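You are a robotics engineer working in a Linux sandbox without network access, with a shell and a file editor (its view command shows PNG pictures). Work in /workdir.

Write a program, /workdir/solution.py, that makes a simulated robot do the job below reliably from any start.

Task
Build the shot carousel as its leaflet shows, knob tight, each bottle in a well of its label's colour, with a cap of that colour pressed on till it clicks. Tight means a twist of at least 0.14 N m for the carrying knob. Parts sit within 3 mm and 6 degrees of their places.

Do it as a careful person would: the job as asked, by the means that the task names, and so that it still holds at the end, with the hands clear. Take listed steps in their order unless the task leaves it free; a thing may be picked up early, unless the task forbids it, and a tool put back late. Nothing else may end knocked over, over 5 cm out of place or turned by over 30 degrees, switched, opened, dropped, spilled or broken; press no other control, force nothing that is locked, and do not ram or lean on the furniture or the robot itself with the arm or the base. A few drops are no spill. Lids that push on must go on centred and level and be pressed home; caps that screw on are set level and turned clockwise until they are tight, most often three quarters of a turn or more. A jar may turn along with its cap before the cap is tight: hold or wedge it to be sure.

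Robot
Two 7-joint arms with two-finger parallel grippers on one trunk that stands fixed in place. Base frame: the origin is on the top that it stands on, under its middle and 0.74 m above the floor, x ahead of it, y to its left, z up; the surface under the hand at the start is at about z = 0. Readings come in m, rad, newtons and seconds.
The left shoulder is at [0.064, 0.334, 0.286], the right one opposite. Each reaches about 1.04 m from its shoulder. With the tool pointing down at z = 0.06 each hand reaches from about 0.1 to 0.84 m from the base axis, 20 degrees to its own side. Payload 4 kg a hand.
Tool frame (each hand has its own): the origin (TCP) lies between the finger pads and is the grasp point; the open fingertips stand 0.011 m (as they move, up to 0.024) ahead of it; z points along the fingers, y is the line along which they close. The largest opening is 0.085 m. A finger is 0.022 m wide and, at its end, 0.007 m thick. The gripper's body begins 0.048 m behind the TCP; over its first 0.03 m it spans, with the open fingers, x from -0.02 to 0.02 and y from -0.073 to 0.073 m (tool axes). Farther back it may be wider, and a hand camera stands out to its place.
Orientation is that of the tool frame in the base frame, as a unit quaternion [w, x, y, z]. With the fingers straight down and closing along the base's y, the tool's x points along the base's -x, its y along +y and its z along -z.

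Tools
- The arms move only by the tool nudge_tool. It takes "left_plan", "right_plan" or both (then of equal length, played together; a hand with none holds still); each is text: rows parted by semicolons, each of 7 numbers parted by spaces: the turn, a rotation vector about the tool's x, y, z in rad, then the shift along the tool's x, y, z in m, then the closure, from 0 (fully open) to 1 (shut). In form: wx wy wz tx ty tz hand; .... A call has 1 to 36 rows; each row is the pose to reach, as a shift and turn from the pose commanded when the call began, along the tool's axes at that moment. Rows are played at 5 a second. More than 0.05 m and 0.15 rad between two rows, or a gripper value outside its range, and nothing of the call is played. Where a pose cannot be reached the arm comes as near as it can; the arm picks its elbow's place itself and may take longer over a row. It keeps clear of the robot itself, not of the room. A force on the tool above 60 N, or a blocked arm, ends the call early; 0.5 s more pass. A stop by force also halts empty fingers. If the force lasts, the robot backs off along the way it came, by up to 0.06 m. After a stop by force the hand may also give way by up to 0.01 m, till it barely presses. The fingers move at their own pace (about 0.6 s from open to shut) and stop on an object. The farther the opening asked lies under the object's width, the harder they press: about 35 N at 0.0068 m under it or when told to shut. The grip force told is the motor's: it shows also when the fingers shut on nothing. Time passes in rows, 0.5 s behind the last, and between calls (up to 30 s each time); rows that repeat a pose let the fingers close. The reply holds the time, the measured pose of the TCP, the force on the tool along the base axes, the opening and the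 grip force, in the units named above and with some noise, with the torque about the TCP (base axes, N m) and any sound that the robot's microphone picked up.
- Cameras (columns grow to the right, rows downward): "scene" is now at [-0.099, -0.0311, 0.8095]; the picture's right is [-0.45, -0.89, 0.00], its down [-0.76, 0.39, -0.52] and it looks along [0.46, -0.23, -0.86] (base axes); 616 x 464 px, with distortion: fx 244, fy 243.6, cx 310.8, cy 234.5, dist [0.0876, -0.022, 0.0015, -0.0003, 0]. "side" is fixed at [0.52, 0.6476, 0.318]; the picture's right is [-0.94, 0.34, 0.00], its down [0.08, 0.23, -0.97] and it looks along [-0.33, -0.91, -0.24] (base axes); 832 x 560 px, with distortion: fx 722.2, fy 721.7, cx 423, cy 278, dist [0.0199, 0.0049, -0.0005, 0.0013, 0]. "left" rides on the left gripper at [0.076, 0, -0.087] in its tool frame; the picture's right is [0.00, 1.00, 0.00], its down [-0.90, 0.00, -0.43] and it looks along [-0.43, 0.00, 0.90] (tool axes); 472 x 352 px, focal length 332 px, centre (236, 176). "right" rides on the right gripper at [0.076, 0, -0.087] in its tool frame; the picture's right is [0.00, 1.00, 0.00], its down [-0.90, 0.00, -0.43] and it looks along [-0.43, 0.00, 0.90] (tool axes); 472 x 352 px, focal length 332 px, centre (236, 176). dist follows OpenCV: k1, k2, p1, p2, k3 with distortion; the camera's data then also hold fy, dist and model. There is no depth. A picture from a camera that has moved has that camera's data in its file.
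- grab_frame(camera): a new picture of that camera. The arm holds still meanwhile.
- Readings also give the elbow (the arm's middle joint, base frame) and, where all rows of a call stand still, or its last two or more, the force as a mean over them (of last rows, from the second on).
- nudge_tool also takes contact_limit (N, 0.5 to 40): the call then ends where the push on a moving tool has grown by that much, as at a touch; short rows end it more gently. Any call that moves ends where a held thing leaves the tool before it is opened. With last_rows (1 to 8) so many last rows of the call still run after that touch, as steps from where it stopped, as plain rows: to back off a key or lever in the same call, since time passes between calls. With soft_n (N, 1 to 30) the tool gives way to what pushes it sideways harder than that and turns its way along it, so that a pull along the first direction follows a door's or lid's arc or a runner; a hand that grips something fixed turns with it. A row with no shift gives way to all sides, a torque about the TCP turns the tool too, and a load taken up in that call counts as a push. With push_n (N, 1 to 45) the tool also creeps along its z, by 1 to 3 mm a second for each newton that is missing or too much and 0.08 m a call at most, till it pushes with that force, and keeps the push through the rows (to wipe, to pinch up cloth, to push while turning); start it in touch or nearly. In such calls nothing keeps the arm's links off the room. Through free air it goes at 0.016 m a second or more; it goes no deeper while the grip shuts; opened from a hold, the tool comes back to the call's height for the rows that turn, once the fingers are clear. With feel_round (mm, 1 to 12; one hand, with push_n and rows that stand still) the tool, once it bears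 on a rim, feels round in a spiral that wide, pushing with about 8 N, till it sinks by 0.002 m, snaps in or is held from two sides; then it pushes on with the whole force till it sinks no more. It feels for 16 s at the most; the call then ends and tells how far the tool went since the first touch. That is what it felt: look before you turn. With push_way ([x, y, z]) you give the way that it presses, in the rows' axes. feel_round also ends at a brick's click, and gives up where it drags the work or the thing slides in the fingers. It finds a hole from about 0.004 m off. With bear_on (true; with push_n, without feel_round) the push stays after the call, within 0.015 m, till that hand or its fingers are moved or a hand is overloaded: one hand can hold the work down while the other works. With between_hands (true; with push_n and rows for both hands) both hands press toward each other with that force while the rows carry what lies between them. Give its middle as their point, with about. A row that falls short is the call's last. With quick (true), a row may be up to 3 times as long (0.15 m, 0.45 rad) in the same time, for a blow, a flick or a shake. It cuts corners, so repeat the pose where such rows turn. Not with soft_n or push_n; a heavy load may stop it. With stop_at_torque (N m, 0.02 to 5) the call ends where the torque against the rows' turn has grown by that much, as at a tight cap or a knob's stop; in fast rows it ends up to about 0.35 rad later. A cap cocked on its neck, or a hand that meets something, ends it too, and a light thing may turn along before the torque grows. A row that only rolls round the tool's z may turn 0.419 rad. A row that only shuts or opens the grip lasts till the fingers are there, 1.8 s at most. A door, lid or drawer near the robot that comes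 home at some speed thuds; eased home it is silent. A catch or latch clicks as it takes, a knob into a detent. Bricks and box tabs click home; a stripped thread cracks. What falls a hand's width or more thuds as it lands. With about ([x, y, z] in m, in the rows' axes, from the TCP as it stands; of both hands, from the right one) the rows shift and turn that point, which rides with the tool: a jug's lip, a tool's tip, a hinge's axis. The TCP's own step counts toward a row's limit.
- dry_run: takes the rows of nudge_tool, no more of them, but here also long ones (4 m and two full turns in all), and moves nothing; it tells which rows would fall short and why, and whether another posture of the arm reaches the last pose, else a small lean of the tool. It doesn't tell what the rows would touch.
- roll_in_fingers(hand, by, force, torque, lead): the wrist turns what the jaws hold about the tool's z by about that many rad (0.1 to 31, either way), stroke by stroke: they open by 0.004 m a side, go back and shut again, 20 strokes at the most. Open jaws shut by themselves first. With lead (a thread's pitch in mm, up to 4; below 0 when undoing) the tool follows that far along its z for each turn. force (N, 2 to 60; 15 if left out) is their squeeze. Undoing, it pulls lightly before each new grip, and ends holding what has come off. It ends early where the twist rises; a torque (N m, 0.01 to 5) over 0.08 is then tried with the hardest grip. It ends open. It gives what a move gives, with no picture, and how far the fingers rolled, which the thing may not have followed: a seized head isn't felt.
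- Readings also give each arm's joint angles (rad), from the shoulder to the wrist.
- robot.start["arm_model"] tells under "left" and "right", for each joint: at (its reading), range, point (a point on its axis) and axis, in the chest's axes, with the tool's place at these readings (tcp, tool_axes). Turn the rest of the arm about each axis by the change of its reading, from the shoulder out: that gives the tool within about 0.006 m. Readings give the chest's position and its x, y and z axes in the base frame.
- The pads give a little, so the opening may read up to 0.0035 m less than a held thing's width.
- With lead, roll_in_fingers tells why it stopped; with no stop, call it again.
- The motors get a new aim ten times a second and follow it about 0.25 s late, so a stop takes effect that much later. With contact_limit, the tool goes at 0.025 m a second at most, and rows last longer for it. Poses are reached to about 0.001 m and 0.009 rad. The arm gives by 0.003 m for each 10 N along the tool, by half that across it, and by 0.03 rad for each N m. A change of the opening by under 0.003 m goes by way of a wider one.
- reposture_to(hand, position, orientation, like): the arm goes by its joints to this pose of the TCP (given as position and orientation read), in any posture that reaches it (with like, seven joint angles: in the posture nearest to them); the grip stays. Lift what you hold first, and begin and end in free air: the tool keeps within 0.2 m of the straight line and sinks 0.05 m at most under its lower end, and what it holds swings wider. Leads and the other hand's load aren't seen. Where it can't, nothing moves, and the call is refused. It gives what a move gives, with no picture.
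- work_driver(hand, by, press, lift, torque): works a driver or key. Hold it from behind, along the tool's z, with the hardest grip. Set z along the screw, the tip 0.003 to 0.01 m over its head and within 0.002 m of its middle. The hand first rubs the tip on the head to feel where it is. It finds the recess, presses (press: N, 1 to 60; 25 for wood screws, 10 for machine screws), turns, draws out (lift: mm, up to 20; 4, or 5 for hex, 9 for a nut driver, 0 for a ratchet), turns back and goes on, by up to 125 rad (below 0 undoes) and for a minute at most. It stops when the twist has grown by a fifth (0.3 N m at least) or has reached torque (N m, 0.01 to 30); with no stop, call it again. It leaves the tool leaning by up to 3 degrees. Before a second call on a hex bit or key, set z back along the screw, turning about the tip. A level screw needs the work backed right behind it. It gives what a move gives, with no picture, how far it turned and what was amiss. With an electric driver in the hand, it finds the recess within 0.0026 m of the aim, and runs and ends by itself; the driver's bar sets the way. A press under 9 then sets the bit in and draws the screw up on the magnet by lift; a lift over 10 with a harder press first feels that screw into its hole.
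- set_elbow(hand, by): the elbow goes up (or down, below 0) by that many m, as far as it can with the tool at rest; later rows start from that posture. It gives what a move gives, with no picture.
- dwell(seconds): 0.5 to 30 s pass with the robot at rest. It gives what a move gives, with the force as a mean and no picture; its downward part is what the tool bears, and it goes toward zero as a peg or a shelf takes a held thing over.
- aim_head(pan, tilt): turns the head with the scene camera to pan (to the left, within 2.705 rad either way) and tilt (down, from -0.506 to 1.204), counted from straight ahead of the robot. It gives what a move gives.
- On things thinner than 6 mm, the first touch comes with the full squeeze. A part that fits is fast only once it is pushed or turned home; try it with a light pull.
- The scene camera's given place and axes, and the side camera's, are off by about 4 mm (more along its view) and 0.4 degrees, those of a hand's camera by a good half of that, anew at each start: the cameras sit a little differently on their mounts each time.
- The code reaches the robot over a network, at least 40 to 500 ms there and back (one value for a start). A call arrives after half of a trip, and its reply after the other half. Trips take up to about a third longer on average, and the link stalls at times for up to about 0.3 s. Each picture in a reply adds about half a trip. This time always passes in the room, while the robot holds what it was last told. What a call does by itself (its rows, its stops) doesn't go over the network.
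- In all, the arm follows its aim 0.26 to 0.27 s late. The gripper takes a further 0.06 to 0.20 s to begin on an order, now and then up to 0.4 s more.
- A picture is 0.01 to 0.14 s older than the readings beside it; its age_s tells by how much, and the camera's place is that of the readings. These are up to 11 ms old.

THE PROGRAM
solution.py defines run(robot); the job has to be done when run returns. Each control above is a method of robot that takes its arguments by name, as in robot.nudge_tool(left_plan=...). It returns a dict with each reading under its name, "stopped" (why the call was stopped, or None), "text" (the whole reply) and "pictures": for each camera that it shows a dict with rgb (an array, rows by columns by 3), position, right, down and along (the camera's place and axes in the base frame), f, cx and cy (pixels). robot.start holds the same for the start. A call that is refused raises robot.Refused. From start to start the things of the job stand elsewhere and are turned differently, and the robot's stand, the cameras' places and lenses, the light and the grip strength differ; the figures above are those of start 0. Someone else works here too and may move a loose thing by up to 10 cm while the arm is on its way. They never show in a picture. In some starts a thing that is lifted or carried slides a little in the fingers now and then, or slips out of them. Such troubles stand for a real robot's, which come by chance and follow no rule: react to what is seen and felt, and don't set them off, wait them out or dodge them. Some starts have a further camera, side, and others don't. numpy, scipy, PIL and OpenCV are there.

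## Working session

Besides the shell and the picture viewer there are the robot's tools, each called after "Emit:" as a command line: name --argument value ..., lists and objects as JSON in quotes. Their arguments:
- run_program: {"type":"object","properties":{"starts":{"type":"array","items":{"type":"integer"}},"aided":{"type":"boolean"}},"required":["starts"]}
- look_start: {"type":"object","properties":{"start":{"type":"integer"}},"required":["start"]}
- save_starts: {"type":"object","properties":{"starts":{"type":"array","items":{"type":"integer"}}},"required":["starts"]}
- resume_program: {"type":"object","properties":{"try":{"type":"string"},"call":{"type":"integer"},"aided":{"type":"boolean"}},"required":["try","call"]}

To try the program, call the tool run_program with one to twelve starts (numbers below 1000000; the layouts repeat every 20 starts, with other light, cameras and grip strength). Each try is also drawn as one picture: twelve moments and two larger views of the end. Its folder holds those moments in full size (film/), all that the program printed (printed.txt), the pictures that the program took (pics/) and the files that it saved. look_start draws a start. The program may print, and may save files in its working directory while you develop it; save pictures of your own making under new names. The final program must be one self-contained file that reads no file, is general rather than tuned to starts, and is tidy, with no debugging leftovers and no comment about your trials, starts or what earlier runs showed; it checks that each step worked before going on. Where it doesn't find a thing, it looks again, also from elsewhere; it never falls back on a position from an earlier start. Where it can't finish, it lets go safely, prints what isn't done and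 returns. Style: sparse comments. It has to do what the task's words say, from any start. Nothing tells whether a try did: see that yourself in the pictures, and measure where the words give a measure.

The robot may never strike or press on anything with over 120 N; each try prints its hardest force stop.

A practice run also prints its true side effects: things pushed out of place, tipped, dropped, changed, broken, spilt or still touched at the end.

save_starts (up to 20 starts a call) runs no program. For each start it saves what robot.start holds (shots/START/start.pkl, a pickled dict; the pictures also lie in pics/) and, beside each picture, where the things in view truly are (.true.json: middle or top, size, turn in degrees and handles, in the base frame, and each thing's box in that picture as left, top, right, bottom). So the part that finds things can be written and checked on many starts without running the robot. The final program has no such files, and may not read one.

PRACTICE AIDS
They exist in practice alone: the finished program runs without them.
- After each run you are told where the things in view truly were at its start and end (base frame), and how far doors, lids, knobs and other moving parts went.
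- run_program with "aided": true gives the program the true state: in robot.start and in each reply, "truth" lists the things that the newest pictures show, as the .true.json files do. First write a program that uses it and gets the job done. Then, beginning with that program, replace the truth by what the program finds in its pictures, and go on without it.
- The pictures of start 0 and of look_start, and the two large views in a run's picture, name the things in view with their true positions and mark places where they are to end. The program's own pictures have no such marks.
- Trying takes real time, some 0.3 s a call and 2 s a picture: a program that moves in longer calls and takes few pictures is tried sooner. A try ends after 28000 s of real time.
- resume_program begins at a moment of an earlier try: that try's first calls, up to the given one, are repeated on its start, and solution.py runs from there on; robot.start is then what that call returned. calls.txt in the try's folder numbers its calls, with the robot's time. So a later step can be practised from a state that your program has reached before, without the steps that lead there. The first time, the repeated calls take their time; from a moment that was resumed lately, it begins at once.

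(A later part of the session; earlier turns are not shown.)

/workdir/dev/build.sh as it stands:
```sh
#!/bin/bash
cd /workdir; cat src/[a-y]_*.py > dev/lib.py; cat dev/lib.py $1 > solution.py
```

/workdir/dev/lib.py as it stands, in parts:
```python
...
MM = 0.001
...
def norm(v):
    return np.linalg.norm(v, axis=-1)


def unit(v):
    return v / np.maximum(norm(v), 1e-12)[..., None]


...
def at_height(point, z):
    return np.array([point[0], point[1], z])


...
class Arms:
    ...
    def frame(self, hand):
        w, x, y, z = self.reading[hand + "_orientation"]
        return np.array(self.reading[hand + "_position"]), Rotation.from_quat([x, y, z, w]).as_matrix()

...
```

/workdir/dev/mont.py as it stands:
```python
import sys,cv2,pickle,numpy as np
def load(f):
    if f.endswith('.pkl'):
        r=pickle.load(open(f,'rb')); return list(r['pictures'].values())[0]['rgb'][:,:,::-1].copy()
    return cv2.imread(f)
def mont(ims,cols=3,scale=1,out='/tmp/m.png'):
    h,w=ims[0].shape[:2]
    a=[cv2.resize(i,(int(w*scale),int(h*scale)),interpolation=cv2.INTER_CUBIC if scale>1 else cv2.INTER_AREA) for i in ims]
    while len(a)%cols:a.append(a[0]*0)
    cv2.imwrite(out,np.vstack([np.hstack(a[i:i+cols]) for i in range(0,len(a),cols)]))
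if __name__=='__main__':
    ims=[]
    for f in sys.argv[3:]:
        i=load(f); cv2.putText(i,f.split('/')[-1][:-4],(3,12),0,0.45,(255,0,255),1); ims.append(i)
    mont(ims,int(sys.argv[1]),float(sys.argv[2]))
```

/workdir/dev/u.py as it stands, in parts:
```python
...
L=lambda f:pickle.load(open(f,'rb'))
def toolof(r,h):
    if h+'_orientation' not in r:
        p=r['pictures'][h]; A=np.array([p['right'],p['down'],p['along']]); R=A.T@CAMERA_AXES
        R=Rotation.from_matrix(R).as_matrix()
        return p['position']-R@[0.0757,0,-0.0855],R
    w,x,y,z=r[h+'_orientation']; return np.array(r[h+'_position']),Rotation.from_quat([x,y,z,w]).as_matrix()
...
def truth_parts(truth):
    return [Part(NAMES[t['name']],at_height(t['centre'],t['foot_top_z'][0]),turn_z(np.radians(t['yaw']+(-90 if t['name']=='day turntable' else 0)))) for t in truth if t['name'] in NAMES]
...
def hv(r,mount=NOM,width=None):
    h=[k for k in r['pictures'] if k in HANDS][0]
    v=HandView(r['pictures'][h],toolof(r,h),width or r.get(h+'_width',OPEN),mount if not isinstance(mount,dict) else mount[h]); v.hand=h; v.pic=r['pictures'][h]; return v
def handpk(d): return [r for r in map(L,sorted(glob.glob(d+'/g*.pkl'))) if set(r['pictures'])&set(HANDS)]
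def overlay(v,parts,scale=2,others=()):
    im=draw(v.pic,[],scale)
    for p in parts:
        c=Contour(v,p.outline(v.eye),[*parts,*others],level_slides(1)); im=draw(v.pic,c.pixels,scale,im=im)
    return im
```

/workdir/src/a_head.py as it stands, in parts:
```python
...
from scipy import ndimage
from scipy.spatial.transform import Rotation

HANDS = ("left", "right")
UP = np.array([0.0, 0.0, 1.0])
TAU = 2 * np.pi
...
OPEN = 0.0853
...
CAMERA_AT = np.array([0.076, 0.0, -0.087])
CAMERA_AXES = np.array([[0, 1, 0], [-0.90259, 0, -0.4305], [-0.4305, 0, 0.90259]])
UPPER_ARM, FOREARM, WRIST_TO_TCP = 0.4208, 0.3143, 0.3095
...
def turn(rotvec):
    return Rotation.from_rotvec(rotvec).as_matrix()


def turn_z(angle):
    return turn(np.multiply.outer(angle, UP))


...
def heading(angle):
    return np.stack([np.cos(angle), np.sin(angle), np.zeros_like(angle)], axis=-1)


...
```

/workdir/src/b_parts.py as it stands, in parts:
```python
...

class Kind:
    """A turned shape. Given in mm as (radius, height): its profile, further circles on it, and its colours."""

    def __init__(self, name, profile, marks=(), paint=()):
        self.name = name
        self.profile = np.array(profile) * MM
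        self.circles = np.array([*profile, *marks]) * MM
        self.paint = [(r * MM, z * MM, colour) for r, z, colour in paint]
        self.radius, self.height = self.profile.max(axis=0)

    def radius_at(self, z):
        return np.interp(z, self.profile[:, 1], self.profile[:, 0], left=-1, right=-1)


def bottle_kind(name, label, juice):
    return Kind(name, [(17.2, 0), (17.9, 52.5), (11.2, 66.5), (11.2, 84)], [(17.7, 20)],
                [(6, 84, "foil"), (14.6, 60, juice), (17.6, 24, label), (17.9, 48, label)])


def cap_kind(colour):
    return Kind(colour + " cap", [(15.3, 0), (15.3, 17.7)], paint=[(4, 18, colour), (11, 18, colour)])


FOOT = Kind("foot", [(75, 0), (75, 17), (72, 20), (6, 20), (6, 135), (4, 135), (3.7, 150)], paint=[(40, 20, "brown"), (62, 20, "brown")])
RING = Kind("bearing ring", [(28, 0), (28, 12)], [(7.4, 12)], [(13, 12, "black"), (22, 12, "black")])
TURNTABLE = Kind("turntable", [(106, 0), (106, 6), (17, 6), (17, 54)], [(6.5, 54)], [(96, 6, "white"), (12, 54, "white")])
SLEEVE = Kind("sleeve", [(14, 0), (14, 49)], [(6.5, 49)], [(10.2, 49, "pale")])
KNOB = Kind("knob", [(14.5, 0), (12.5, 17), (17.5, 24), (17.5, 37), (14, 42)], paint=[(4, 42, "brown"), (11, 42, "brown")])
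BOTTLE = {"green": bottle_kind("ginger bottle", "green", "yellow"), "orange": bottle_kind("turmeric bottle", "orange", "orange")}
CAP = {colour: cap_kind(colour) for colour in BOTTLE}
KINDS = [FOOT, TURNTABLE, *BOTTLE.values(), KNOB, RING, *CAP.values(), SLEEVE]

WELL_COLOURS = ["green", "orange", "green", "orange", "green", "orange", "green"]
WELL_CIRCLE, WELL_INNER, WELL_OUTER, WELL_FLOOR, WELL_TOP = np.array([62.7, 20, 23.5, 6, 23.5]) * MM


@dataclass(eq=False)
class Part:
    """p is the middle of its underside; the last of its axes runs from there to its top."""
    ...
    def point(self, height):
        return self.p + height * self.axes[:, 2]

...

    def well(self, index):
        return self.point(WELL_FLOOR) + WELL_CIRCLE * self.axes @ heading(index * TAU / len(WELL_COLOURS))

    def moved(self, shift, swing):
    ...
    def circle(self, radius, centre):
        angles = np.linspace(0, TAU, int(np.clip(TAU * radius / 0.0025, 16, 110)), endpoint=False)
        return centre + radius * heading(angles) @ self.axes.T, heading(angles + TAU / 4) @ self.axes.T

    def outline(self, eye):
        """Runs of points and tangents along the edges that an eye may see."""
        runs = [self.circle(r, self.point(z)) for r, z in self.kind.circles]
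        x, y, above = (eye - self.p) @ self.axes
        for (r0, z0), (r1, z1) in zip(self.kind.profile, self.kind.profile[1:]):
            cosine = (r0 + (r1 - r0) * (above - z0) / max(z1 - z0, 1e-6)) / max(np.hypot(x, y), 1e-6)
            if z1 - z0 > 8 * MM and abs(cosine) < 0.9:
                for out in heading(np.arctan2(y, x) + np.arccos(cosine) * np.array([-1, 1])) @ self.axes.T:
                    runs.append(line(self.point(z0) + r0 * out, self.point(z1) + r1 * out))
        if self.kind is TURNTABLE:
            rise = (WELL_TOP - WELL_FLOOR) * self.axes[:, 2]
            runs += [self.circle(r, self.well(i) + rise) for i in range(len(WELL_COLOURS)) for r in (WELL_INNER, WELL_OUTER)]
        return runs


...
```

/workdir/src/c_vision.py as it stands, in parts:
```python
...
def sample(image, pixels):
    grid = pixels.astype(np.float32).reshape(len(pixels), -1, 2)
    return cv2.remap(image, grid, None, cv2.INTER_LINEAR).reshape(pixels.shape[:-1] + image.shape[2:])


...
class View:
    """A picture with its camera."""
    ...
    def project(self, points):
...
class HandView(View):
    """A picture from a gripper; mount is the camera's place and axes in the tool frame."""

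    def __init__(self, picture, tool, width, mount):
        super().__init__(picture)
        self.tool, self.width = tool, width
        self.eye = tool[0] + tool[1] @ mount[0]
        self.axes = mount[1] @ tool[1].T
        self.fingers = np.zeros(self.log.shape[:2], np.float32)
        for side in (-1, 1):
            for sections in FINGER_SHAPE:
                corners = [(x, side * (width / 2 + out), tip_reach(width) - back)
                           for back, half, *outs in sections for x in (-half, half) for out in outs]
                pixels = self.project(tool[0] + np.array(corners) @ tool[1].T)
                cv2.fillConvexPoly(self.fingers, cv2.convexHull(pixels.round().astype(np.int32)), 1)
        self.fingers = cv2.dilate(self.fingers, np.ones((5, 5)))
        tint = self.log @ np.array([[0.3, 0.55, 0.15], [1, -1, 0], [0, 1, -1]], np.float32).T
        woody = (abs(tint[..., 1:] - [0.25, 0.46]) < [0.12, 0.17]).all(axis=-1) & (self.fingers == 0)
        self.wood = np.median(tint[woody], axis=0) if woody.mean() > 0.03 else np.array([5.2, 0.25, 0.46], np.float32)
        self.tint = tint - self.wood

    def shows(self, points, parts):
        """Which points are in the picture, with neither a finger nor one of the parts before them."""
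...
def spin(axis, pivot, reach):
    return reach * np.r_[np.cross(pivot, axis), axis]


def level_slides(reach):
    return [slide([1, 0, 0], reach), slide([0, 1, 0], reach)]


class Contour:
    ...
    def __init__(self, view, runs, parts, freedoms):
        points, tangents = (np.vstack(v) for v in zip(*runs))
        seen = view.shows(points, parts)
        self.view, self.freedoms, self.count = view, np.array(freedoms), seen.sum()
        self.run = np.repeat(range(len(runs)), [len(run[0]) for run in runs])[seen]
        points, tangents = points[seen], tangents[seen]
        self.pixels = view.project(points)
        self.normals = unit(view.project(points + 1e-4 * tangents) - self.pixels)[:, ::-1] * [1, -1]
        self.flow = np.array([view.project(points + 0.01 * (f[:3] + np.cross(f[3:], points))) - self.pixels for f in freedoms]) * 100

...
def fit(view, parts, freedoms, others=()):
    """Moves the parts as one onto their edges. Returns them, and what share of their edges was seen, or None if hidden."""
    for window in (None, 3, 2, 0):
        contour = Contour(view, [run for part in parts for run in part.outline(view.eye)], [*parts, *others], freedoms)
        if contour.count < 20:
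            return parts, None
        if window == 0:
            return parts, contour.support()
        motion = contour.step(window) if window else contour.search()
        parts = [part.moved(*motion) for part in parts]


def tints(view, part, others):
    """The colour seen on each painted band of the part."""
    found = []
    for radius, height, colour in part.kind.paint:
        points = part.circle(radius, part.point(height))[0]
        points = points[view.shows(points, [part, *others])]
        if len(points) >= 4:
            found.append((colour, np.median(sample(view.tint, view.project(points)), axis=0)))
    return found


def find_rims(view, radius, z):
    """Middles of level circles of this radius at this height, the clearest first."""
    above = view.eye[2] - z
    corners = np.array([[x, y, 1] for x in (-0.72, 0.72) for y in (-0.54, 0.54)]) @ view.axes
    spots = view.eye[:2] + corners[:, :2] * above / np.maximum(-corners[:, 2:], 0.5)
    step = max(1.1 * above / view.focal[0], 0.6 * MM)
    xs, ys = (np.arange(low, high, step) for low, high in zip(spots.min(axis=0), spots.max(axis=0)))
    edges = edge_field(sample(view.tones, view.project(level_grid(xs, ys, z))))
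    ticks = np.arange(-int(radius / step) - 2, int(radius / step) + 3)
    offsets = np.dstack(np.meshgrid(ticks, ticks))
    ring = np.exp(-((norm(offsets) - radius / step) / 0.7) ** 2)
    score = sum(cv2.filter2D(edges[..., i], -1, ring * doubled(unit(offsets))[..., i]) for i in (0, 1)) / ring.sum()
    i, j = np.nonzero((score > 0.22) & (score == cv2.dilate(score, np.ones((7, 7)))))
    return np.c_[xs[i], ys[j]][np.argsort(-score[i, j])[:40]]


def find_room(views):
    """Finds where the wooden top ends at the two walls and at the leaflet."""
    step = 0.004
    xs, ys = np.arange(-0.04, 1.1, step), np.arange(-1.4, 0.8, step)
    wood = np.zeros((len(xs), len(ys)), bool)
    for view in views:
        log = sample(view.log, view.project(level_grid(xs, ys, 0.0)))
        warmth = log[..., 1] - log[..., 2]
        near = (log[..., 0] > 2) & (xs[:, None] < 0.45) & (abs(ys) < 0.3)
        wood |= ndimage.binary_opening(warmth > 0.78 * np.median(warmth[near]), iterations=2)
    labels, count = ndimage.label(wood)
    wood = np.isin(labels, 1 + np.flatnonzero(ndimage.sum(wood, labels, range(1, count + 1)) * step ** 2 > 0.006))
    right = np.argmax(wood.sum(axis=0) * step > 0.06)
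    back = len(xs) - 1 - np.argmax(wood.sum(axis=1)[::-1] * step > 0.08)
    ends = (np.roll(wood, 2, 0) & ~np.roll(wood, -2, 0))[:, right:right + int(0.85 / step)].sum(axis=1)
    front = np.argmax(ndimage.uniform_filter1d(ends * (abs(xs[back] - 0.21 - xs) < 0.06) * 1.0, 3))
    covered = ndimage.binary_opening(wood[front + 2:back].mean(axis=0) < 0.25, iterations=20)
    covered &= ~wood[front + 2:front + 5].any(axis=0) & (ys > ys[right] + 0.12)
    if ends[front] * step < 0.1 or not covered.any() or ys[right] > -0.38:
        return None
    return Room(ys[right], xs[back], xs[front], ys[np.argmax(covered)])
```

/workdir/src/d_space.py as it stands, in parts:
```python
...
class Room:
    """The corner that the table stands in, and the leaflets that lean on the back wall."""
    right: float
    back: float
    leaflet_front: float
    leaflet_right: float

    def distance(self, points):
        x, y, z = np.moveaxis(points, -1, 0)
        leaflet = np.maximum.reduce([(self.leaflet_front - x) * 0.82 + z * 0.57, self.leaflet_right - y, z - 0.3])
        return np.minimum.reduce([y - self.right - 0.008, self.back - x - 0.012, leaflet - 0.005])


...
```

```bash
cd /workdir && python3 - <<'E'
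s=open('src/b_parts.py').read()
a=s.index("class Kind:"); b=s.index("BOTTLE = {")
s=s[:a]+'''class Kind:
    """A turned shape, in mm as (radius, height): its profile, further circles, colours and its clearest rim."""

    def __init__(self, name, profile, marks, paint, rim=-1):
        self.name = name
        self.profile = np.array(profile) * MM
        self.circles = np.array([*profile, *marks]) * MM
        self.paint = [(r * MM, z * MM, colour) for r, z, colour in paint]
        self.rim = self.profile[rim]
        self.radius, self.height = self.profile.max(axis=0)

    def radius_at(self, z):
        return np.interp(z, self.profile[:, 1], self.profile[:, 0], left=-1, right=-1)


def bottle_kind(name, label, juice):
    return Kind(name, [(17.1, 0), (17.9, 52.5), (11.2, 66.6), (11.2, 83.8)], [(17.8, 20.6)],
                [(7, 84, "foil"), (14.6, 60, juice), (17.6, 24, label), (17.9, 48, label)])


def cap_kind(colour):
    return Kind(colour + " cap", [(15.3, 0), (15.3, 17.7)], [], [(3, 18, colour), (11, 18, colour), (15.4, 10, colour + " label")])


FOOT = Kind("foot", [(75, 0), (75, 15), (71.3, 20), (6, 20), (6, 135), (4.3, 135), (3.2, 149.6)], [],
            [(45, 20.5, "brown"), (62, 20.5, "brown")], rim=1)
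RING = Kind("bearing ring", [(27.9, 0), (27.9, 12)], [(7.4, 12)], [(13, 12.5, "black"), (22, 12.5, "black")])
TURNTABLE = Kind("turntable", [(105.8, 0), (105.8, 6), (17, 6), (17, 54)], [(6.4, 54)], [(102, 6.5, "white"), (12, 54.5, "white")], rim=1)
SLEEVE = Kind("sleeve", [(13.9, 0), (13.9, 49)], [(6.6, 49)], [(10.2, 49.5, "pale"), (3.5, 49.5, "bore")])
KNOB = Kind("knob", [(14.5, 0), (12.5, 17), (17.5, 24), (17.5, 36.5), (14, 42)], [], [(4, 42.5, "brown"), (11, 42.5, "brown")])
'''+s[b:]
s=s.replace('"ginger bottle", "green", "yellow"','"ginger bottle", "green label", "yellow"').replace('"turmeric bottle", "orange", "orange"','"turmeric bottle", "orange label", "orange"')
s=s.replace("[62.7, 20, 23.5, 6, 23.5]","[62.9, 20, 23.9, 6, 23.6]")
open('src/b_parts.py','w').write(s)
s=open('src/c_vision.py').read()
s=s.replace("[[0.3, 0.55, 0.15], [1, -1, 0], [0, 1, -1]]","[[0.3, 0.55, 0.15], [1, -1.5, 0.5], [0, 1, -1]]").replace("[0.25, 0.46]) < [0.12, 0.17]","[0.02, 0.5]) < [0.11, 0.2]").replace("[5.2, 0.25, 0.46]","[5.2, 0.02, 0.48]")
open('src/c_vision.py','w').write(s)
E
cat > /tmp/t5.py <<'E'
from u import *
MO=L('/tmp/mounts.pkl'); rec=[]; W=[]; FULL={}
for d in sorted(MO):
    rows=[]
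    for n,r in enumerate(handpk(d)):
        v=hv(r,MO[d]); T=truth_parts(r['truth']); W.append(v.wood)
        for kind in KINDS:
            if kind is TURNTABLE: continue
            for rank,xy in enumerate(find_rims(v,*kind.rim)[:25]):
                p=Part(kind,at_height(xy,0)); O=[o for o in T if not(o.kind is kind and norm(o.p-p.p)<0.008)]
                if min(norm(o.p-p.p)-o.kind.radius for o in O)<kind.radius-0.003: continue
                (q,),sup=fit(v,[p],level_slides(0.003),O)
                if sup is None or sup<0.2: continue
                rows.append(dict(d=d,n=n,kind=kind.name,p=q.p,sup=sup,rank=rank,t=tints(v,q,O),true=len(O)<len(T),vis=v.shows(q.circle(kind.rim[0],q.point(kind.rim[1]))[0],O).mean()))
    F=[(o.kind.name,o.p) for o in T]
    for k,test in (('knob',lambda t:t[0]<-0.2 and t[1]>0.05),('green cap',lambda t:t[1]<-0.3),('orange cap',lambda t:t[1]>-0.05 and t[0]>-0.3)):
        C=[x for x in rows if x['kind']==k and not x['true'] and x['t'] and test(x['t'][0][1]) and x['p'][1]<T[2].p[1]+0.1]
        b=max(C,key=lambda x:sum((y['sup']-0.3) for y in C if norm(y['p']-x['p'])<0.003)); F.append((k,b['p']))
        for x in rows: x['true']|= x['kind']==k and norm(x['p']-b['p'])<0.006
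    FULL[d]=F; rec+=rows; print(d[-7:],[p[:2].round(3).tolist() for k,p in F[-3:]])
pickle.dump((rec,FULL),open('/tmp/rec.pkl','wb')); print(np.percentile(W,[0,5,50,95,100],axis=0).T)
st={}
for x in rec:
    if x['vis']<0.6: continue
    st.setdefault(x['kind']+(' T' if x['true'] else ' F'),[]).append([x['sup'],x['rank']])
    if x['true']:
        for c,t in x['t']: st.setdefault(x['kind']+':'+c,[]).append(t)
for k,x in sorted(st.items()): print(k,len(x),*np.percentile(x,[0,3,50,97,100],axis=0).T.round(2))
E
time dev/py /tmp/t5.py
```

```text
_start0 [[0.439, 0.155], [0.522, -0.433], [0.275, -0.555]]
_start1 [[0.415, 0.368], [0.416, 0.043], [0.29, -0.237]]
start15 [[0.377, -0.464], [0.154, -0.667], [0.091, -0.737]]
start12 [[0.369, -0.056], [0.315, -0.361], [0.131, 0.066]]
start14 [[0.526, -0.198], [0.289, -0.081], [0.285, -0.186]]
start16 [[0.084, -0.071], [0.132, -0.264], [0.21, -0.171]]
start18 [[0.48, 0.088], [0.227, -0.351], [0.494, -0.46]]
_start3 [[0.469, 0.112], [0.087, 0.007], [0.252, -0.064]]
_start5 [[0.487, -0.35], [0.27, -0.303], [0.213, -0.344]]
_start8 [[0.512, -0.278], [0.302, -0.294], [0.224, 0.087]]
[[ 4.9099  5.022   5.2027  5.3083  5.3627]
 [-0.0323 -0.0152  0.0226  0.0735  0.0901]
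 [ 0.3497  0.3573  0.3978  0.4653  0.4813]]
bearing ring F 521 [0.2  0.2  0.25 0.34 0.39] [ 0.  1. 12. 24. 24.]
bearing ring T 59 [0.28 0.28 0.72 0.8  0.81] [ 0.    0.    0.    3.26 22.  ]
bearing ring:black 118 [-0.96 -0.91 -0.7  -0.48 -0.43] [-0.01  0.    0.05  0.08  0.09] [-0.36 -0.35 -0.32 -0.28 -0.27]
foot F 14 [0.2  0.2  0.22 0.25 0.25] [0.   0.   3.   5.61 6.  ]
foot T 80 [0.26 0.28 0.59 0.69 0.73] [0. 0. 0. 3. 4.]
foot:brown 160 [-0.68 -0.63 -0.44 -0.2  -0.12] [0.11 0.13 0.19 0.22 0.23] [-0.28 -0.25 -0.13 -0.06 -0.06]
ginger bottle F 350 [0.2  0.2  0.23 0.32 0.55] [ 0.  0.  9. 23. 24.]
ginger bottle T 146 [0.31 0.37 0.6  0.67 0.74] [ 0.    0.    2.   17.65 24.  ]
ginger bottle:foil 146 [-0.45 -0.2   0.08  0.34  0.37] [-0.06 -0.04  0.02  0.07  0.09] [-0.46 -0.4  -0.28 -0.23 -0.23]
ginger bottle:green label 290 [-0.9  -0.85 -0.52  0.03  0.28] [-0.81 -0.72 -0.46 -0.12 -0.04] [-0.06  0.1   0.33  0.46  0.55]
ginger bottle:yellow 146 [-0.14 -0.1   0.06  0.21  0.24] [-0.25 -0.23 -0.18 -0.12 -0.09] [-0.13 -0.03  0.22  0.31  0.37]
green cap F 827 [0.2  0.21 0.3  0.64 0.84] [ 0.  2. 14. 24. 24.]
green cap T 203 [0.24 0.6  0.81 0.86 0.91] [ 0.  0.  1.  6. 10.]
green cap:green 406 [-0.52 -0.43 -0.1   0.1   0.19] [-0.89 -0.84 -0.69 -0.39 -0.27] [-0.1  -0.06  0.2   0.32  0.34]
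green cap:green label 203 [-1.03 -0.91 -0.72 -0.33 -0.09] [-0.72 -0.67 -0.45 -0.31  0.04] [0.   0.19 0.35 0.45 0.48]
knob F 607 [0.2  0.2  0.25 0.41 0.47] [ 0.  0. 11. 23. 24.]
knob T 41 [0.43 0.44 0.52 0.57 0.58] [ 0.   0.   6.  19.4 21. ]
knob:brown 82 [-0.78 -0.74 -0.53 -0.32 -0.17] [0.12 0.14 0.2  0.22 0.23] [-0.24 -0.23 -0.1  -0.05 -0.04]
orange cap F 824 [0.2  0.21 0.3  0.8  0.87] [ 0.    0.69 14.   24.   24.  ]
orange cap T 158 [0.24 0.33 0.71 0.82 0.84] [ 0.    0.    3.   11.29 23.  ]
orange cap:orange 316 [-0.41 -0.28  0.01  0.2   0.23] [-0.07 -0.04  0.05  0.1   0.15] [-0.23 -0.19  0.12  0.7   0.81]
orange cap:orange label 158 [-1.   -0.88 -0.61 -0.28 -0.01] [-0.04  0.06  0.13  0.22  0.24] [0.07 0.17 0.48 0.79 0.95]
sleeve F 865 [0.2  0.2  0.25 0.49 0.78] [ 0.  0. 11. 23. 24.]
sleeve T 56 [0.26 0.3  0.63 0.75 0.8 ] [ 0.   0.   3.  17.7 24. ]
sleeve:bore 55 [-1.19 -1.02 -0.77  0.19  0.25] [-0.06 -0.02  0.09  0.14  0.15] [-0.14 -0.11  0.13  0.26  0.37]
sleeve:pale 56 [-0.09 -0.05  0.2   0.3   0.31] [-0.14 -0.11 -0.03  0.02  0.02] [-0.28 -0.27 -0.13 -0.02  0.01]
turmeric bottle F 350 [0.2  0.2  0.23 0.32 0.55] [ 0.  0.  9. 23. 24.]
turmeric bottle T 128 [0.31 0.41 0.66 0.74 0.8 ] [ 0.  0.  2. 11. 13.]
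turmeric bottle:foil 128 [-0.28 -0.12  0.09  0.37  0.46] [-0.05 -0.05  0.01  0.05  0.07] [-0.43 -0.42 -0.29 -0.24 -0.22]
turmeric bottle:orange 128 [-0.48 -0.42 -0.23  0.01  0.05] [-0.22 -0.19 -0.04  0.07  0.11] [0.1  0.18 0.53 0.91 0.95]
turmeric bottle:orange label 255 [-0.79 -0.75 -0.51 -0.21  0.01] [-0.01  0.04  0.18  0.31  0.33] [-0.03  0.14  0.42  0.78  0.86]
real	2m51.681s
user	2m46.629s
sys	0m5.545s
```

```bash
cd /workdir && python3 - <<'E'
s=open('src/c_vision.py').read()
# camera pose from the picture plus a correction
s=s.replace('''    """A picture from a gripper; mount is the camera's place and axes in the tool frame."""

    def __init__(self, picture, tool, width, mount):
        super().__init__(picture)
        self.tool, self.width = tool, width
        self.eye = tool[0] + tool[1] @ mount[0]
        self.axes = mount[1] @ tool[1].T
''','''    """A picture from a gripper. Its tint is lightness, hue and saturation, counted from the table's."""

    def __init__(self, picture, hand, tool, width, mount):
        super().__init__(picture)
        self.hand, self.tool, self.width = hand, tool, width
        self.given = self.eye, self.axes
        self.remount(mount)
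''')
s=s.replace('''        self.wood = np.median(tint[woody], axis=0) if woody.mean() > 0.03 else np.array([5.2, 0.02, 0.48], np.float32)
        self.tint = tint - self.wood
''','''        self.tint = tint - (np.median(tint[woody], axis=0) if woody.mean() > 0.05 else WOOD)

    def remount(self, mount):
        """Mount is the camera's shift and turn from its given place, in its own axes."""
        eye, axes = self.given
        self.eye, self.axes = eye + mount[:3] @ axes, turn(mount[3:]) @ axes
''').replace("tint[..., 1:] - [0.02, 0.5]) < [0.11, 0.2]","tint - WOOD) < [0.7, 0.11, 0.16]")
s=s.replace('''        self.count = view''','XX').replace('''        points, tangents = points[seen], tangents[seen]
''','''        points, tangents = points[seen], tangents[seen]
''')
s=s.replace('''        if contour.count < 20:
            return parts, None''','''        if contour.count < 20:
            return parts, 0.0''').replace("Returns them, and what share of their edges was seen, or None if hidden.","Returns them and how well the picture bears them out.")
a=s.index("def tints("); b=s.index("def find_rims")
s=s[:a]+'''def has_colour(view, points, colour):
    low, high = COLOURS[colour]
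    tint = np.median(sample(view.tint, view.project(points)), axis=0)
    return (tint > low).all() and (tint < high).all()


def wrong_colours(view, part, others):
    """How many of the part's visible patches have another colour than they should."""
    patches = [(points[view.shows(points, [part, *others])], colour) for points, colour in part.patches()]
    return sum(not has_colour(view, points, colour) for points, colour in patches if len(points) > 8)


def in_sight(view, part, others):
    radius, height = part.kind.rim
    return view.shows(part.circle(0.85 * radius, part.point(height))[0], others).mean()


def recognise(view, part, others, reach):
    """The part where the picture shows it, if it does so within reach."""
    seeds, freedoms = [part], level_slides(reach)
    if part.kind is TURNTABLE:
        seeds, freedoms = [part.spun(angle) for angle in (0, -0.3, 0.3)], freedoms + [spin(UP, part.p, 0.15)]
    (part,), support = max((fit(view, [seed], freedoms, others) for seed in seeds), key=lambda result: result[1])
    if part.kind is TURNTABLE:
        part = min((part.spun(angle) for angle in WELL_ANGLES), key=lambda spun: wrong_colours(view, spun, others))
    if support < part.kind.least_support or wrong_colours(view, part, others):
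        return None
    return part


'''+s[b:]
b=s.index("def find_room")
s=s[:b]+'''def find_mounts(views, parts):
    """Finds how the hands' cameras really sit, and where the parts are, so that all views agree."""
    seen = []
    for view in views:
        found = {}
        for i, part in enumerate(parts):
            others = parts[:i] + parts[i + 1:]
            if in_sight(view, part, others) > 0.75 and (match := recognise(view, part, others, 0.008)):
                found[i] = view.project(match.middle)
        seen.append((list(found), np.reshape(list(found.values()), (-1, 2))))

    def unpack(x):
        shifts = np.c_[x[12:].reshape(-1, 2), np.zeros(len(parts))] * MM
        return dict(zip(HANDS, x[:12].reshape(2, 6) * MM)), shifts

    def errors(x):
        mounts, shifts = unpack(x)
        middles = [part.middle for part in parts] + shifts
        rows = [x[:12] / np.tile([3, 3, 4, 4, 4, 4], 2), x[12:] / 50]
        for view, (indices, pixels) in zip(views, seen):
            view.remount(mounts[view.hand])
            rows.append((view.project(middles[indices]) - pixels).ravel() / 0.5)
        return np.concatenate(rows)

    return unpack(least_squares(errors, np.zeros(12 + 2 * len(parts)), loss="soft_l1", max_nfev=40).x)


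'''+s[b:]
open('src/c_vision.py','w').write(s)

s=open('src/a_head.py').read()
s=s.replace("from scipy.spatial","from scipy.optimize import least_squares\nfrom scipy.spatial")
s=s.replace("CAMERA_AXES = np.array([[0, 1, 0], [-0.90259, 0, -0.4305], [-0.4305, 0, 0.90259]])","CAMERA_AIM = np.array([-0.34, 0.0, 0.94])")
open('src/a_head.py','w').write(s)

s=open('src/b_parts.py').read()
a=s.index("class Kind:"); b=s.index("@dataclass")
s=s[:a]+'''WOOD = np.array([5.2, 0.02, 0.45], np.float32)
# Least and greatest lightness, hue and saturation, counted from the table's.
COLOURS = {
    "black": ((-9, -0.1, -9), (-0.25, 0.13, -0.18)),
    "brown": ((-9, 0.08, -0.4), (-0.03, 0.4, 0.1)),
    "white": ((-0.6, -0.14, -9), (9, 0.15, -0.14)),
    "pale": ((-0.25, -0.2, -0.36), (9, 0.09, 0.06)),
    "dark": ((-9, -0.15, -0.3), (-0.2, 0.25, 9)),
    "yellow": ((-0.5, -0.4, -0.15), (9, -0.05, 9)),
    "green": ((-9, -9, -0.2), (9, -0.18, 9)),
    "orange": ((-9, 0.0, 0.05), (0.15, 9, 9)),
    "light orange": ((-0.7, -0.28, -0.28), (9, 0.3, 9)),
}


class Kind:
    """A turned shape. Its profile, further circles and painted bands are (radius, height) in mm.

    Rim is the profile's clearest corner; grip is the width in the fingers and how low their tips go.
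    """

    def __init__(self, name, count, profile, paint, grip, marks=(), rim=-1, least_support=0.42):
        self.name, self.count, self.least_support = name, count, least_support
        self.profile = np.array(profile) * MM
        self.circles = np.array([*profile, *marks]) * MM
        self.paint = {colour: np.array(bands) * MM for colour, bands in paint.items()}
        self.rim = self.profile[rim]
        self.grip_width, self.grip_height = np.array(grip) * MM
        self.radius, self.height = self.profile.max(axis=0)

    def radius_at(self, z):
        return np.interp(z, self.profile[:, 1], self.profile[:, 0], left=-1, right=-1)


def bottle_kind(name, count, label, juice):
    return Kind(name, count, [(17.1, 0), (17.9, 52.5), (11.2, 66.6), (11.2, 83.8)],
                {"white": [(7, 84)], juice: [(14.6, 60)], label: [(17.6, 23), (17.9, 49)]}, (23, 67), [(17.8, 20.6)])


def cap_kind(colour, count, top):
    return Kind(colour + " cap", count, [(15.3, 0), (15.3, 17.7)],
                {colour: [(15.4, 9)], top: [(4, 18), (11, 18)]}, (31, 5), least_support=0.5)


FOOT = Kind("foot", 1, [(75, 0), (75, 15), (71.3, 20), (6, 20), (6, 135), (4.3, 135), (3.2, 150)],
            {"brown": [(45, 20.5), (62, 20.5)]}, (12, 110), rim=1, least_support=0.36)
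RING = Kind("bearing ring", 1, [(27.9, 0), (27.9, 12)], {"black": [(18, 12.5)]}, (55.3, 3), [(7.4, 12)])
TURNTABLE = Kind("turntable", 1, [(105.8, 0), (105.8, 6), (17, 6), (17, 54)],
                 {"white": [(102, 6.5)]}, (34, 31), [(6.4, 54)], rim=1)
SLEEVE = Kind("sleeve", 1, [(13.9, 0), (13.9, 49)], {"pale": [(10.2, 49.5)], "dark": [(3.5, 49.5)]}, (28, 24), [(6.6, 49)])
KNOB = Kind("knob", 1, [(14.5, 0), (12.5, 17), (17.5, 24), (17.5, 36.5), (14, 42)],
            {"brown": [(4, 42.5), (11, 42.5)]}, (35.5, 18), least_support=0.35)
BOTTLE = {"green": bottle_kind("ginger bottle", 4, "green", "yellow"),
          "orange": bottle_kind("turmeric bottle", 3, "orange", "light orange")}
CAP = {"green": cap_kind("green", 4, "green"), "orange": cap_kind("orange", 3, "light orange")}
KINDS = [FOOT, TURNTABLE, *BOTTLE.values(), SLEEVE, KNOB, RING, *CAP.values()]

WELL_COLOURS = ["green", "orange", "green", "orange", "green", "orange", "green"]
WELL_ANGLES = np.arange(7) * TAU / 7
WELL_CIRCLE, WELL_INNER, WELL_OUTER, WELL_FLOOR, WELL_TOP = np.array([62.9, 20, 23.9, 6, 23.6]) * MM


'''+s[b:]
s=s.replace('''    def well(self, index):
        return self.point(WELL_FLOOR) + WELL_CIRCLE * self.axes @ heading(index * TAU / len(WELL_COLOURS))
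''','''    def wells(self, height):
        return self.point(height) + WELL_CIRCLE * heading(WELL_ANGLES) @ self.axes.T

    def spun(self, angle):
        return Part(self.kind, self.p, self.axes @ turn_z(angle))
''')
s=s.replace('''            rise = (WELL_TOP - WELL_FLOOR) * self.axes[:, 2]
            runs += [self.circle(r, self.well(i) + rise) for i in range(len(WELL_COLOURS)) for r in (WELL_INNER, WELL_OUTER)]
        return runs
''','''            runs += [self.circle(r, well) for well in self.wells(WELL_TOP) for r in (WELL_INNER, WELL_OUTER)]
        return runs

    def patches(self):
        for colour, bands in self.kind.paint.items():
            yield np.vstack([self.circle(r, self.point(z))[0] for r, z in bands]), colour
        if self.kind is TURNTABLE:
            for well, colour in zip(self.wells(WELL_TOP), WELL_COLOURS):
                yield self.circle((WELL_INNER + WELL_OUTER) / 2, well)[0], colour.replace("orange", "light orange")

    def cylinders(self):
        """Upright cylinders (x, y, r, bottom, top) that cover it."""
        pieces = [(max(r0, r1), z0, z1) for (r0, z0), (r1, z1) in zip(self.kind.profile, self.kind.profile[1:]) if z1 > z0]
        if self.kind is TURNTABLE:
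            pieces.append((WELL_CIRCLE + WELL_OUTER, WELL_FLOOR, WELL_TOP))
        return [(*self.p[:2], r, self.p[2] + z0, self.p[2] + z1) for r, z0, z1 in pieces]

    def spheres(self):
        radii = np.arange(self.kind.radius, 0, -0.02)
        points = [self.circle(r, self.point(z))[0][::5] for r, z in [*self.kind.profile, *((r, 0) for r in radii)]]
        return np.pad(np.vstack(points), ((0, 0), (0, 1)), constant_values=0.002)
''')
open('src/b_parts.py','w').write(s)

s=open('src/d_space.py').read()
s=s.replace('''    """The corner that the table stands in, and the leaflets that lean on the back wall."""''','''    """The corner that the table stands in, the leaflet, and the line left of which other things stand."""''')
s=s.replace('''    leaflet_right: float
''','''    leaflet_right: float
    left: float = 2.0
''').replace("self.back - x - 0.012, leaflet - 0.005])","self.back - x - 0.012, leaflet - 0.005, others])").replace('''        return np.minimum.reduce([y - self.right''','''        others = np.maximum(self.left - y, z - 0.16)
        return np.minimum.reduce([y - self.right''')
open('src/d_space.py','w').write(s)
E
cat > src/g_world.py <<'E'
# ---------------------------------------------------------------- what stands where

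class World:
    """The loose parts, each with the number of pictures in a row that showed it, and the carousel so far."""

    def __init__(self, room):
        self.room = room
        self.loose = {}
        self.built = []
        self.mounts = {hand: np.zeros(6) for hand in HANDS}

    def parts(self, but=None):
        return [part for part in [*self.built, *self.loose] if part is not but]

    def cylinders(self, but=None):
        return np.reshape([c for part in self.parts(but) for c in part.cylinders()], (-1, 5))

    def mounted(self, kind):
        return [part for part in self.built if part.kind is kind]

    def found(self, kind):
        """The loose parts of a kind, the best attested first."""
        parts = [part for part, votes in self.loose.items() if part.kind is kind and votes > 0]
        return sorted(parts, key=self.loose.get, reverse=True)[:kind.count - len(self.mounted(kind))]

    def missing(self, kind, held=()):
        return kind.count - len(self.mounted(kind)) - len(self.found(kind)) - sum(part.kind is kind for part in held)

    def update(self, view, held=()):
        """Takes in a picture. Returns whether it showed the carousel."""
        carousel_seen = bool(self.built) and self.follow_carousel(view, held)
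        for part in self.loose:
            others = [*self.parts(but=part), *held]
            sight = in_sight(view, part, others)
            match = sight > 0.6 and recognise(view, part, others, 0.007)
            if match:
                part.p, part.axes = match.p, match.axes
                self.loose[part] = max(self.loose[part], 0) + 1
            elif sight > 0.9:
                self.loose[part] = min(self.loose[part], 1) - 1
        for kind in KINDS:
            if len(self.mounted(kind)) < kind.count:
                self.discover(view, kind, held)
        self.loose = {part: votes for part, votes in self.loose.items()
                      if self.room.distance(part.p) > -0.01 and (votes > 0 or (votes > -2 and self.missing(part.kind, held) > 0))}
        return carousel_seen

    def discover(self, view, kind, held):
        for xy in find_rims(view, *kind.rim):
            standing = self.built + [part for part, votes in self.loose.items() if votes > 0]
            part, others = Part(kind, at_height(xy, 0.0)), [*standing, *held]
            if self.room.distance(part.p) < 0 or xy[0] < -0.02:
                continue
            if any(norm(xy - other.p[:2]) < kind.radius + other.kind.radius - 0.004 for other in standing):
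                continue
            if in_sight(view, part, others) > 0.6 and (kind is TURNTABLE or not wrong_colours(view, part, others)):
                if part := recognise(view, part, others, 0.003):
                    self.loose[part] = 1

    def follow_carousel(self, view, held):
        base = (self.mounted(TURNTABLE) or self.built)[0]
        radius, height = base.kind.rim
        others = [*self.parts(but=base), *held]
        match = in_sight(view, base, held) > 0.3 and recognise(view, base, others, 0.006)
        if not match:
            for xy in find_rims(view, radius, base.p[2] + height)[:2]:
                seed = Part(base.kind, at_height(xy, base.p[2]), base.axes)
                match = match or (in_sight(view, seed, held) > 0.6 and recognise(view, seed, held, 0.004))
        if match:
            swing = match.axes @ base.axes.T
            for part, moved in [(part, part.moved(match.p - swing @ base.p, swing)) for part in self.built]:
                part.p, part.axes = moved.p, moved.axes
        return bool(match)


E
python3 - <<'E'
s=open('/workdir/dev/u.py').read()
a=s.index("NOM="); b=s.index("def handpk")
s=s[:a]+'''def hv(r,mount=None,width=None):
    h=[k for k in r['pictures'] if k in HANDS][0]
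    v=HandView(r['pictures'][h],h,toolof(r,h),width or r.get(h+'_width',OPEN),np.zeros(6) if mount is None else mount[h]); v.pic=r['pictures'][h]; return v
CAMERA_AXES = np.array([[0, 1, 0], [-0.90259, 0, -0.4305], [-0.4305, 0, 0.90259]])
'''+s[b:]
open('/workdir/dev/u.py','w').write(s)
E
cp /tmp/rec.pkl dev/rec.pkl
cat > dev/t_survey.py <<'E'
from u import *
from multiprocessing import Pool
FULL=L('/workdir/dev/rec.pkl')[1]
def one(d):
    cv2.setNumThreads(1); t=time.time()
    sc=[View(r['pictures']['scene']) for r in map(L,sorted(glob.glob(d+'/g00[12].pkl')))]
    w=World(find_room(sc)); vs=[hv(r) for r in handpk(d)]; out=''
    for i,v in enumerate(vs):
        w.update(v)
        for p,n in w.loose.items():
            true=any(k==p.kind.name and norm(q-p.p)<0.008 for k,q in FULL[d])
            if true and n<=0 or not true and n>0 and not hasattr(p,'told'): out+=f'\n   view {i} {"missed" if true else "false"} {p.kind.name} {p.p[:2].round(3)} {n}'; p.told=1
        if i==8: out+='\n   after survey missing '+str([(k,q[:2].round(3)) for k,q in FULL[d] if not any(k==p.kind.name and norm(q-p.p)<0.008 for p in w.loose)])
    t1=time.time(); m,sh=find_mounts(vs,list(w.loose))
    return f"{d[-11:]} {(t1-t)/len(vs):.2f}s/view, ba {time.time()-t1:.1f}s {(m['right']*1000).round(1)}"+out
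if __name__=='__main__':
    for o in Pool(2).imap(one,sorted(FULL)): print(o)
E
OMP_NUM_THREADS=1 OPENBLAS_NUM_THREADS=1 dev/py dev/t_survey.py
```

```text
/012_start0 0.68s/view, ba 1.1s [-0.5  1.6  1.6  0.   1.5  0.5]
   after survey missing []
/012_start1 0.72s/view, ba 0.9s [-0.5 -0.9 -3.4 -1.6 -0.3 -3.5]
   view 7 missed ginger bottle [ 0.321 -0.322] 0
   view 8 missed ginger bottle [ 0.321 -0.322] 0
   after survey missing []
012_start15 0.70s/view, ba 1.1s [-0.9  1.7  1.6  0.3 -0.5  0. ]
   after survey missing []
013_start12 0.87s/view, ba 1.8s [ 0.4  0.3 -0.4  4.1  0.  -0.6]
   after survey missing [('ginger bottle', array([ 0.06 , -0.122]))]
   view 16 missed turntable [0.32  0.276] 0
   view 16 false knob [0.31  0.351] 1
   view 16 false knob [0.26  0.269] 1
   view 17 missed turntable [0.32  0.276] 0
013_start14 0.82s/view, ba 1.9s [-1.1  0.6  1.4  0.2  3.2  0.3]
   after survey missing []
013_start16 0.81s/view, ba 1.8s [ 1.9 -0.2 -0.7 -0.5  0.5  2.4]
   view 3 false green cap [ 0.396 -0.184] 1
   after survey missing []
013_start18 0.72s/view, ba 1.7s [-1.7 -1.4 -2.7  0.1  0.3 -1.6]
   view 5 missed ginger bottle [ 0.483 -0.304] 0
   after survey missing []
   view 12 missed ginger bottle [ 0.095 -0.471] 0
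   view 13 missed ginger bottle [ 0.095 -0.471] 0
   view 14 missed ginger bottle [ 0.095 -0.471] 0
   view 15 missed ginger bottle [ 0.095 -0.471] 0
   view 16 missed ginger bottle [ 0.095 -0.471] 0
   view 17 missed ginger bottle [ 0.095 -0.471] 0
   view 18 missed ginger bottle [ 0.095 -0.471] 0
/013_start3 0.81s/view, ba 1.9s [-0.4  1.7  2.1  4.3 -2.3  2.3]
   view 3 missed green cap [0.083 0.011] 0
   view 4 missed green cap [0.083 0.011] 0
   view 5 missed green cap [0.083 0.011] 0
   view 6 missed green cap [0.083 0.011] 0
   view 7 missed green cap [0.083 0.011] 0
   after survey missing [('ginger bottle', array([0.175, 0.02 ]))]
   view 9 missed orange cap [ 0.255 -0.068] 0
   view 10 missed orange cap [ 0.255 -0.068] 0
   view 13 missed orange cap [ 0.418 -0.166] 0
   view 14 missed green cap [0.092 0.005] 0
   view 14 missed orange cap [ 0.418 -0.166] 0
   view 15 missed green cap [0.092 0.005] 0
   view 15 missed orange cap [ 0.418 -0.166] 0
   view 16 missed turntable [0.316 0.297] 0
   view 16 missed green cap [0.092 0.005] 0
   view 16 missed orange cap [ 0.418 -0.166] 0
   view 16 false knob [0.384 0.315] 1
   view 17 missed turntable [0.316 0.297] 0
   view 17 missed green cap [0.092 0.005] 0
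   view 17 missed orange cap [ 0.418 -0.166] 0
   view 17 false knob [0.285 0.355] 1
   view 17 false knob [0.369 0.334] 1
   view 18 missed turntable [0.316 0.297] 0
   view 18 missed green cap [0.092 0.005] 0
   view 18 missed orange cap [ 0.418 -0.166] 0
/013_start5 0.76s/view, ba 1.8s [-1.2  1.  -2.8  0.7 -0.1 -0.4]
   view 4 missed ginger bottle [ 0.295 -0.057] 0
   view 5 missed ginger bottle [ 0.295 -0.057] 0
   view 5 missed ginger bottle [ 0.488 -0.074] 0
   view 6 missed ginger bottle [ 0.295 -0.057] 0
   view 6 missed ginger bottle [ 0.488 -0.074] 0
   view 7 missed ginger bottle [ 0.295 -0.057] 0
   view 7 missed ginger bottle [ 0.488 -0.074] 0
   after survey missing []
   view 11 false orange cap [0.215 0.036] 1
/013_start8 0.75s/view, ba 1.7s [-1.6  1.   3.6  2.1  0.6 -0.6]
   after survey missing [('ginger bottle', array([0.141, 0.042])), ('ginger bottle', array([ 0.277, -0.37 ]))]
   view 17 missed turntable [0.28  0.283] 0
   view 17 false knob [0.272 0.351] 1
```

```bash
cd /workdir && python3 - <<'E'
s=open('src/b_parts.py').read()
old=s[s.index("    def patches(self):"):s.index("        if self.kind is TURNTABLE:\n            for well, colour")]
s=s.replace(old,'''    def band(self, radius, height, eye):
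        points, tangents = self.circle(radius, self.point(height))
        facing = (np.cross(tangents, self.axes[:, 2]) * unit(eye - points)).sum(axis=1)
        on_wall = abs(self.kind.radius_at(height - 4 * MM) - radius) < MM
        return points[facing > 0.25] if on_wall else points

    def patches(self, eye):
        for colour, bands in self.kind.paint.items():
            yield np.vstack([self.band(r, z, eye) for r, z in bands]), colour
''')
open('src/b_parts.py','w').write(s)
s=open('src/c_vision.py').read()
s=s.replace("part.patches()","part.patches(view.eye) if len(points)")
open('src/c_vision.py','w').write(s)
E
cat >> dev/u.py <<'E'
def why(v,p,O):
    (q,),s=fit(v,[p],level_slides(0.007)+([spin(UP,p.p,0.15)] if p.kind is TURNTABLE else []),O); out=f'{p.kind.name} sup {s:.2f} sight {in_sight(v,q,O):.2f}'
    for pts,c in q.patches(v.eye):
        if len(pts)==0: continue
        pts=pts[v.shows(pts,[q,*O])]
        if len(pts)>8 and not has_colour(v,pts,c): out+=f' {c}:{np.median(sample(v.tint,v.project(pts)),axis=0).round(2)}'
    return out,q
def crop(v,q,size=230,ov=True,text=''):
    u=v.project(q.middle); h=int(max(q.kind.radius,q.kind.height/2)*1.3/norm(v.eye-q.middle)*332)+12
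    im=np.pad(overlay(v,[q] if ov else [],3),((3*h,3*h),(3*h,3*h),(0,0))); x,y=np.clip(u.astype(int),0,[471,351])*3
    im=cv2.resize(im[y:y+6*h,x:x+6*h],(size,size),interpolation=cv2.INTER_AREA); cv2.putText(im,text,(2,12),0,0.45,(255,0,0),1); return im
E
cat > /tmp/t6.py <<'E'
from u import *
from multiprocessing import Pool
FULL=L('/workdir/dev/rec.pkl')[1]; K={k.name:k for k in KINDS}
def one(d):
    cv2.setNumThreads(1); out=[]
    for i,r in enumerate(handpk(d)):
        v=hv(r); T=truth_parts(r['truth'])+[Part(K[k],p) for k,p in FULL[d][-3:]]
        for p in T:
            O=[o for o in T if o is not p]
            if in_sight(v,p,O)>0.9 and not recognise(v,p,O,0.007):
                s,q=why(v,p,O); out.append((f'{d[-7:]} {i} '+s,crop(v,q,170,False,f'{d[-2:]} {i}')))
    return out
if __name__=='__main__':
    o=sum(Pool(2).map(one,sorted(FULL)),[])
    for s,_ in o: print(s)
    mont([i for _,i in o][:40],8)
E
sed -i 's/^cd \/workdir; /cd \/workdir; export OMP_NUM_THREADS=1 OPENBLAS_NUM_THREADS=1; /' dev/py; dev/py /tmp/t6.py
```

```text
start12 15 turntable sup 0.39 sight 0.85 light orange:[-0.47 -0.56  0.13] green:[-0.25  0.19  0.15] light orange:[-0.19 -0.47  0.03] green:[ 0.09  0.09 -0.11] light orange:[-0.12 -0.37 -0.05] green:[-0.44  0.16  0.02]
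start12 16 turntable sup 0.35 sight 0.85 light orange:[-0.44 -0.48  0.06] green:[-0.27  0.14  0.35] light orange:[-0.25 -0.61  0.09] green:[-0.01  0.07  0.21] light orange:[-0.09 -0.68  0.14] green:[-0.02  0.08  0.22]
start14 3 turmeric bottle sup 0.69 sight 1.00 orange:[-0.54 -0.02  0.99]
start16 4 orange cap sup 0.77 sight 1.00 orange:[-0.63 -0.03  0.9 ]
start18 7 orange cap sup 0.78 sight 1.00 orange:[-0.63 -0.02  0.91]
_start3 3 green cap sup 0.33 sight 1.00
_start3 13 orange cap sup 0.62 sight 1.00 orange:[-0.55 -0.04  0.99]
_start3 16 turntable sup 0.38 sight 0.89 light orange:[ 0.1  -0.29 -0.09] green:[ 0.05  0.07 -0.02] light orange:[-0.2  -0.55  0.11] green:[-0.09  0.12  0.13] light orange:[-0.16 -0.49  0.09] green:[ 0.01  0.07 -0.03]
_start3 17 turntable sup 0.38 sight 0.88 light orange:[-0.02 -0.38 -0.05] green:[ 0.01  0.05 -0.09] light orange:[-0.16 -0.46  0.05] green:[-0.15  0.1   0.24] light orange:[-0.2  -0.71  0.21] green:[0.01 0.06 0.09]
_start5 3 orange cap sup 0.78 sight 1.00 orange:[-0.74 -0.03  1.  ]
_start5 4 turmeric bottle sup 0.68 sight 1.00 orange:[-0.52 -0.03  1.05]
_start5 4 turmeric bottle sup 0.66 sight 1.00 orange:[-0.44 -0.    0.83]
_start5 13 orange cap sup 0.72 sight 1.00 orange:[-0.62 -0.1   1.04]
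_start8 13 orange cap sup 0.81 sight 1.00 orange:[-0.5  -0.06  1.  ]
_start8 17 turntable sup 0.38 sight 0.89 light orange:[-0.41 -0.34 -0.03] green:[-0.33  0.11  0.3 ] light orange:[-0.47 -0.58  0.11] green:[-0.09  0.09  0.16] light orange:[-0.12 -0.66  0.16] green:[0.02 0.07 0.08]
_start8 17 orange cap sup 0.66 sight 1.00 orange:[-0.66 -0.    0.98]
```

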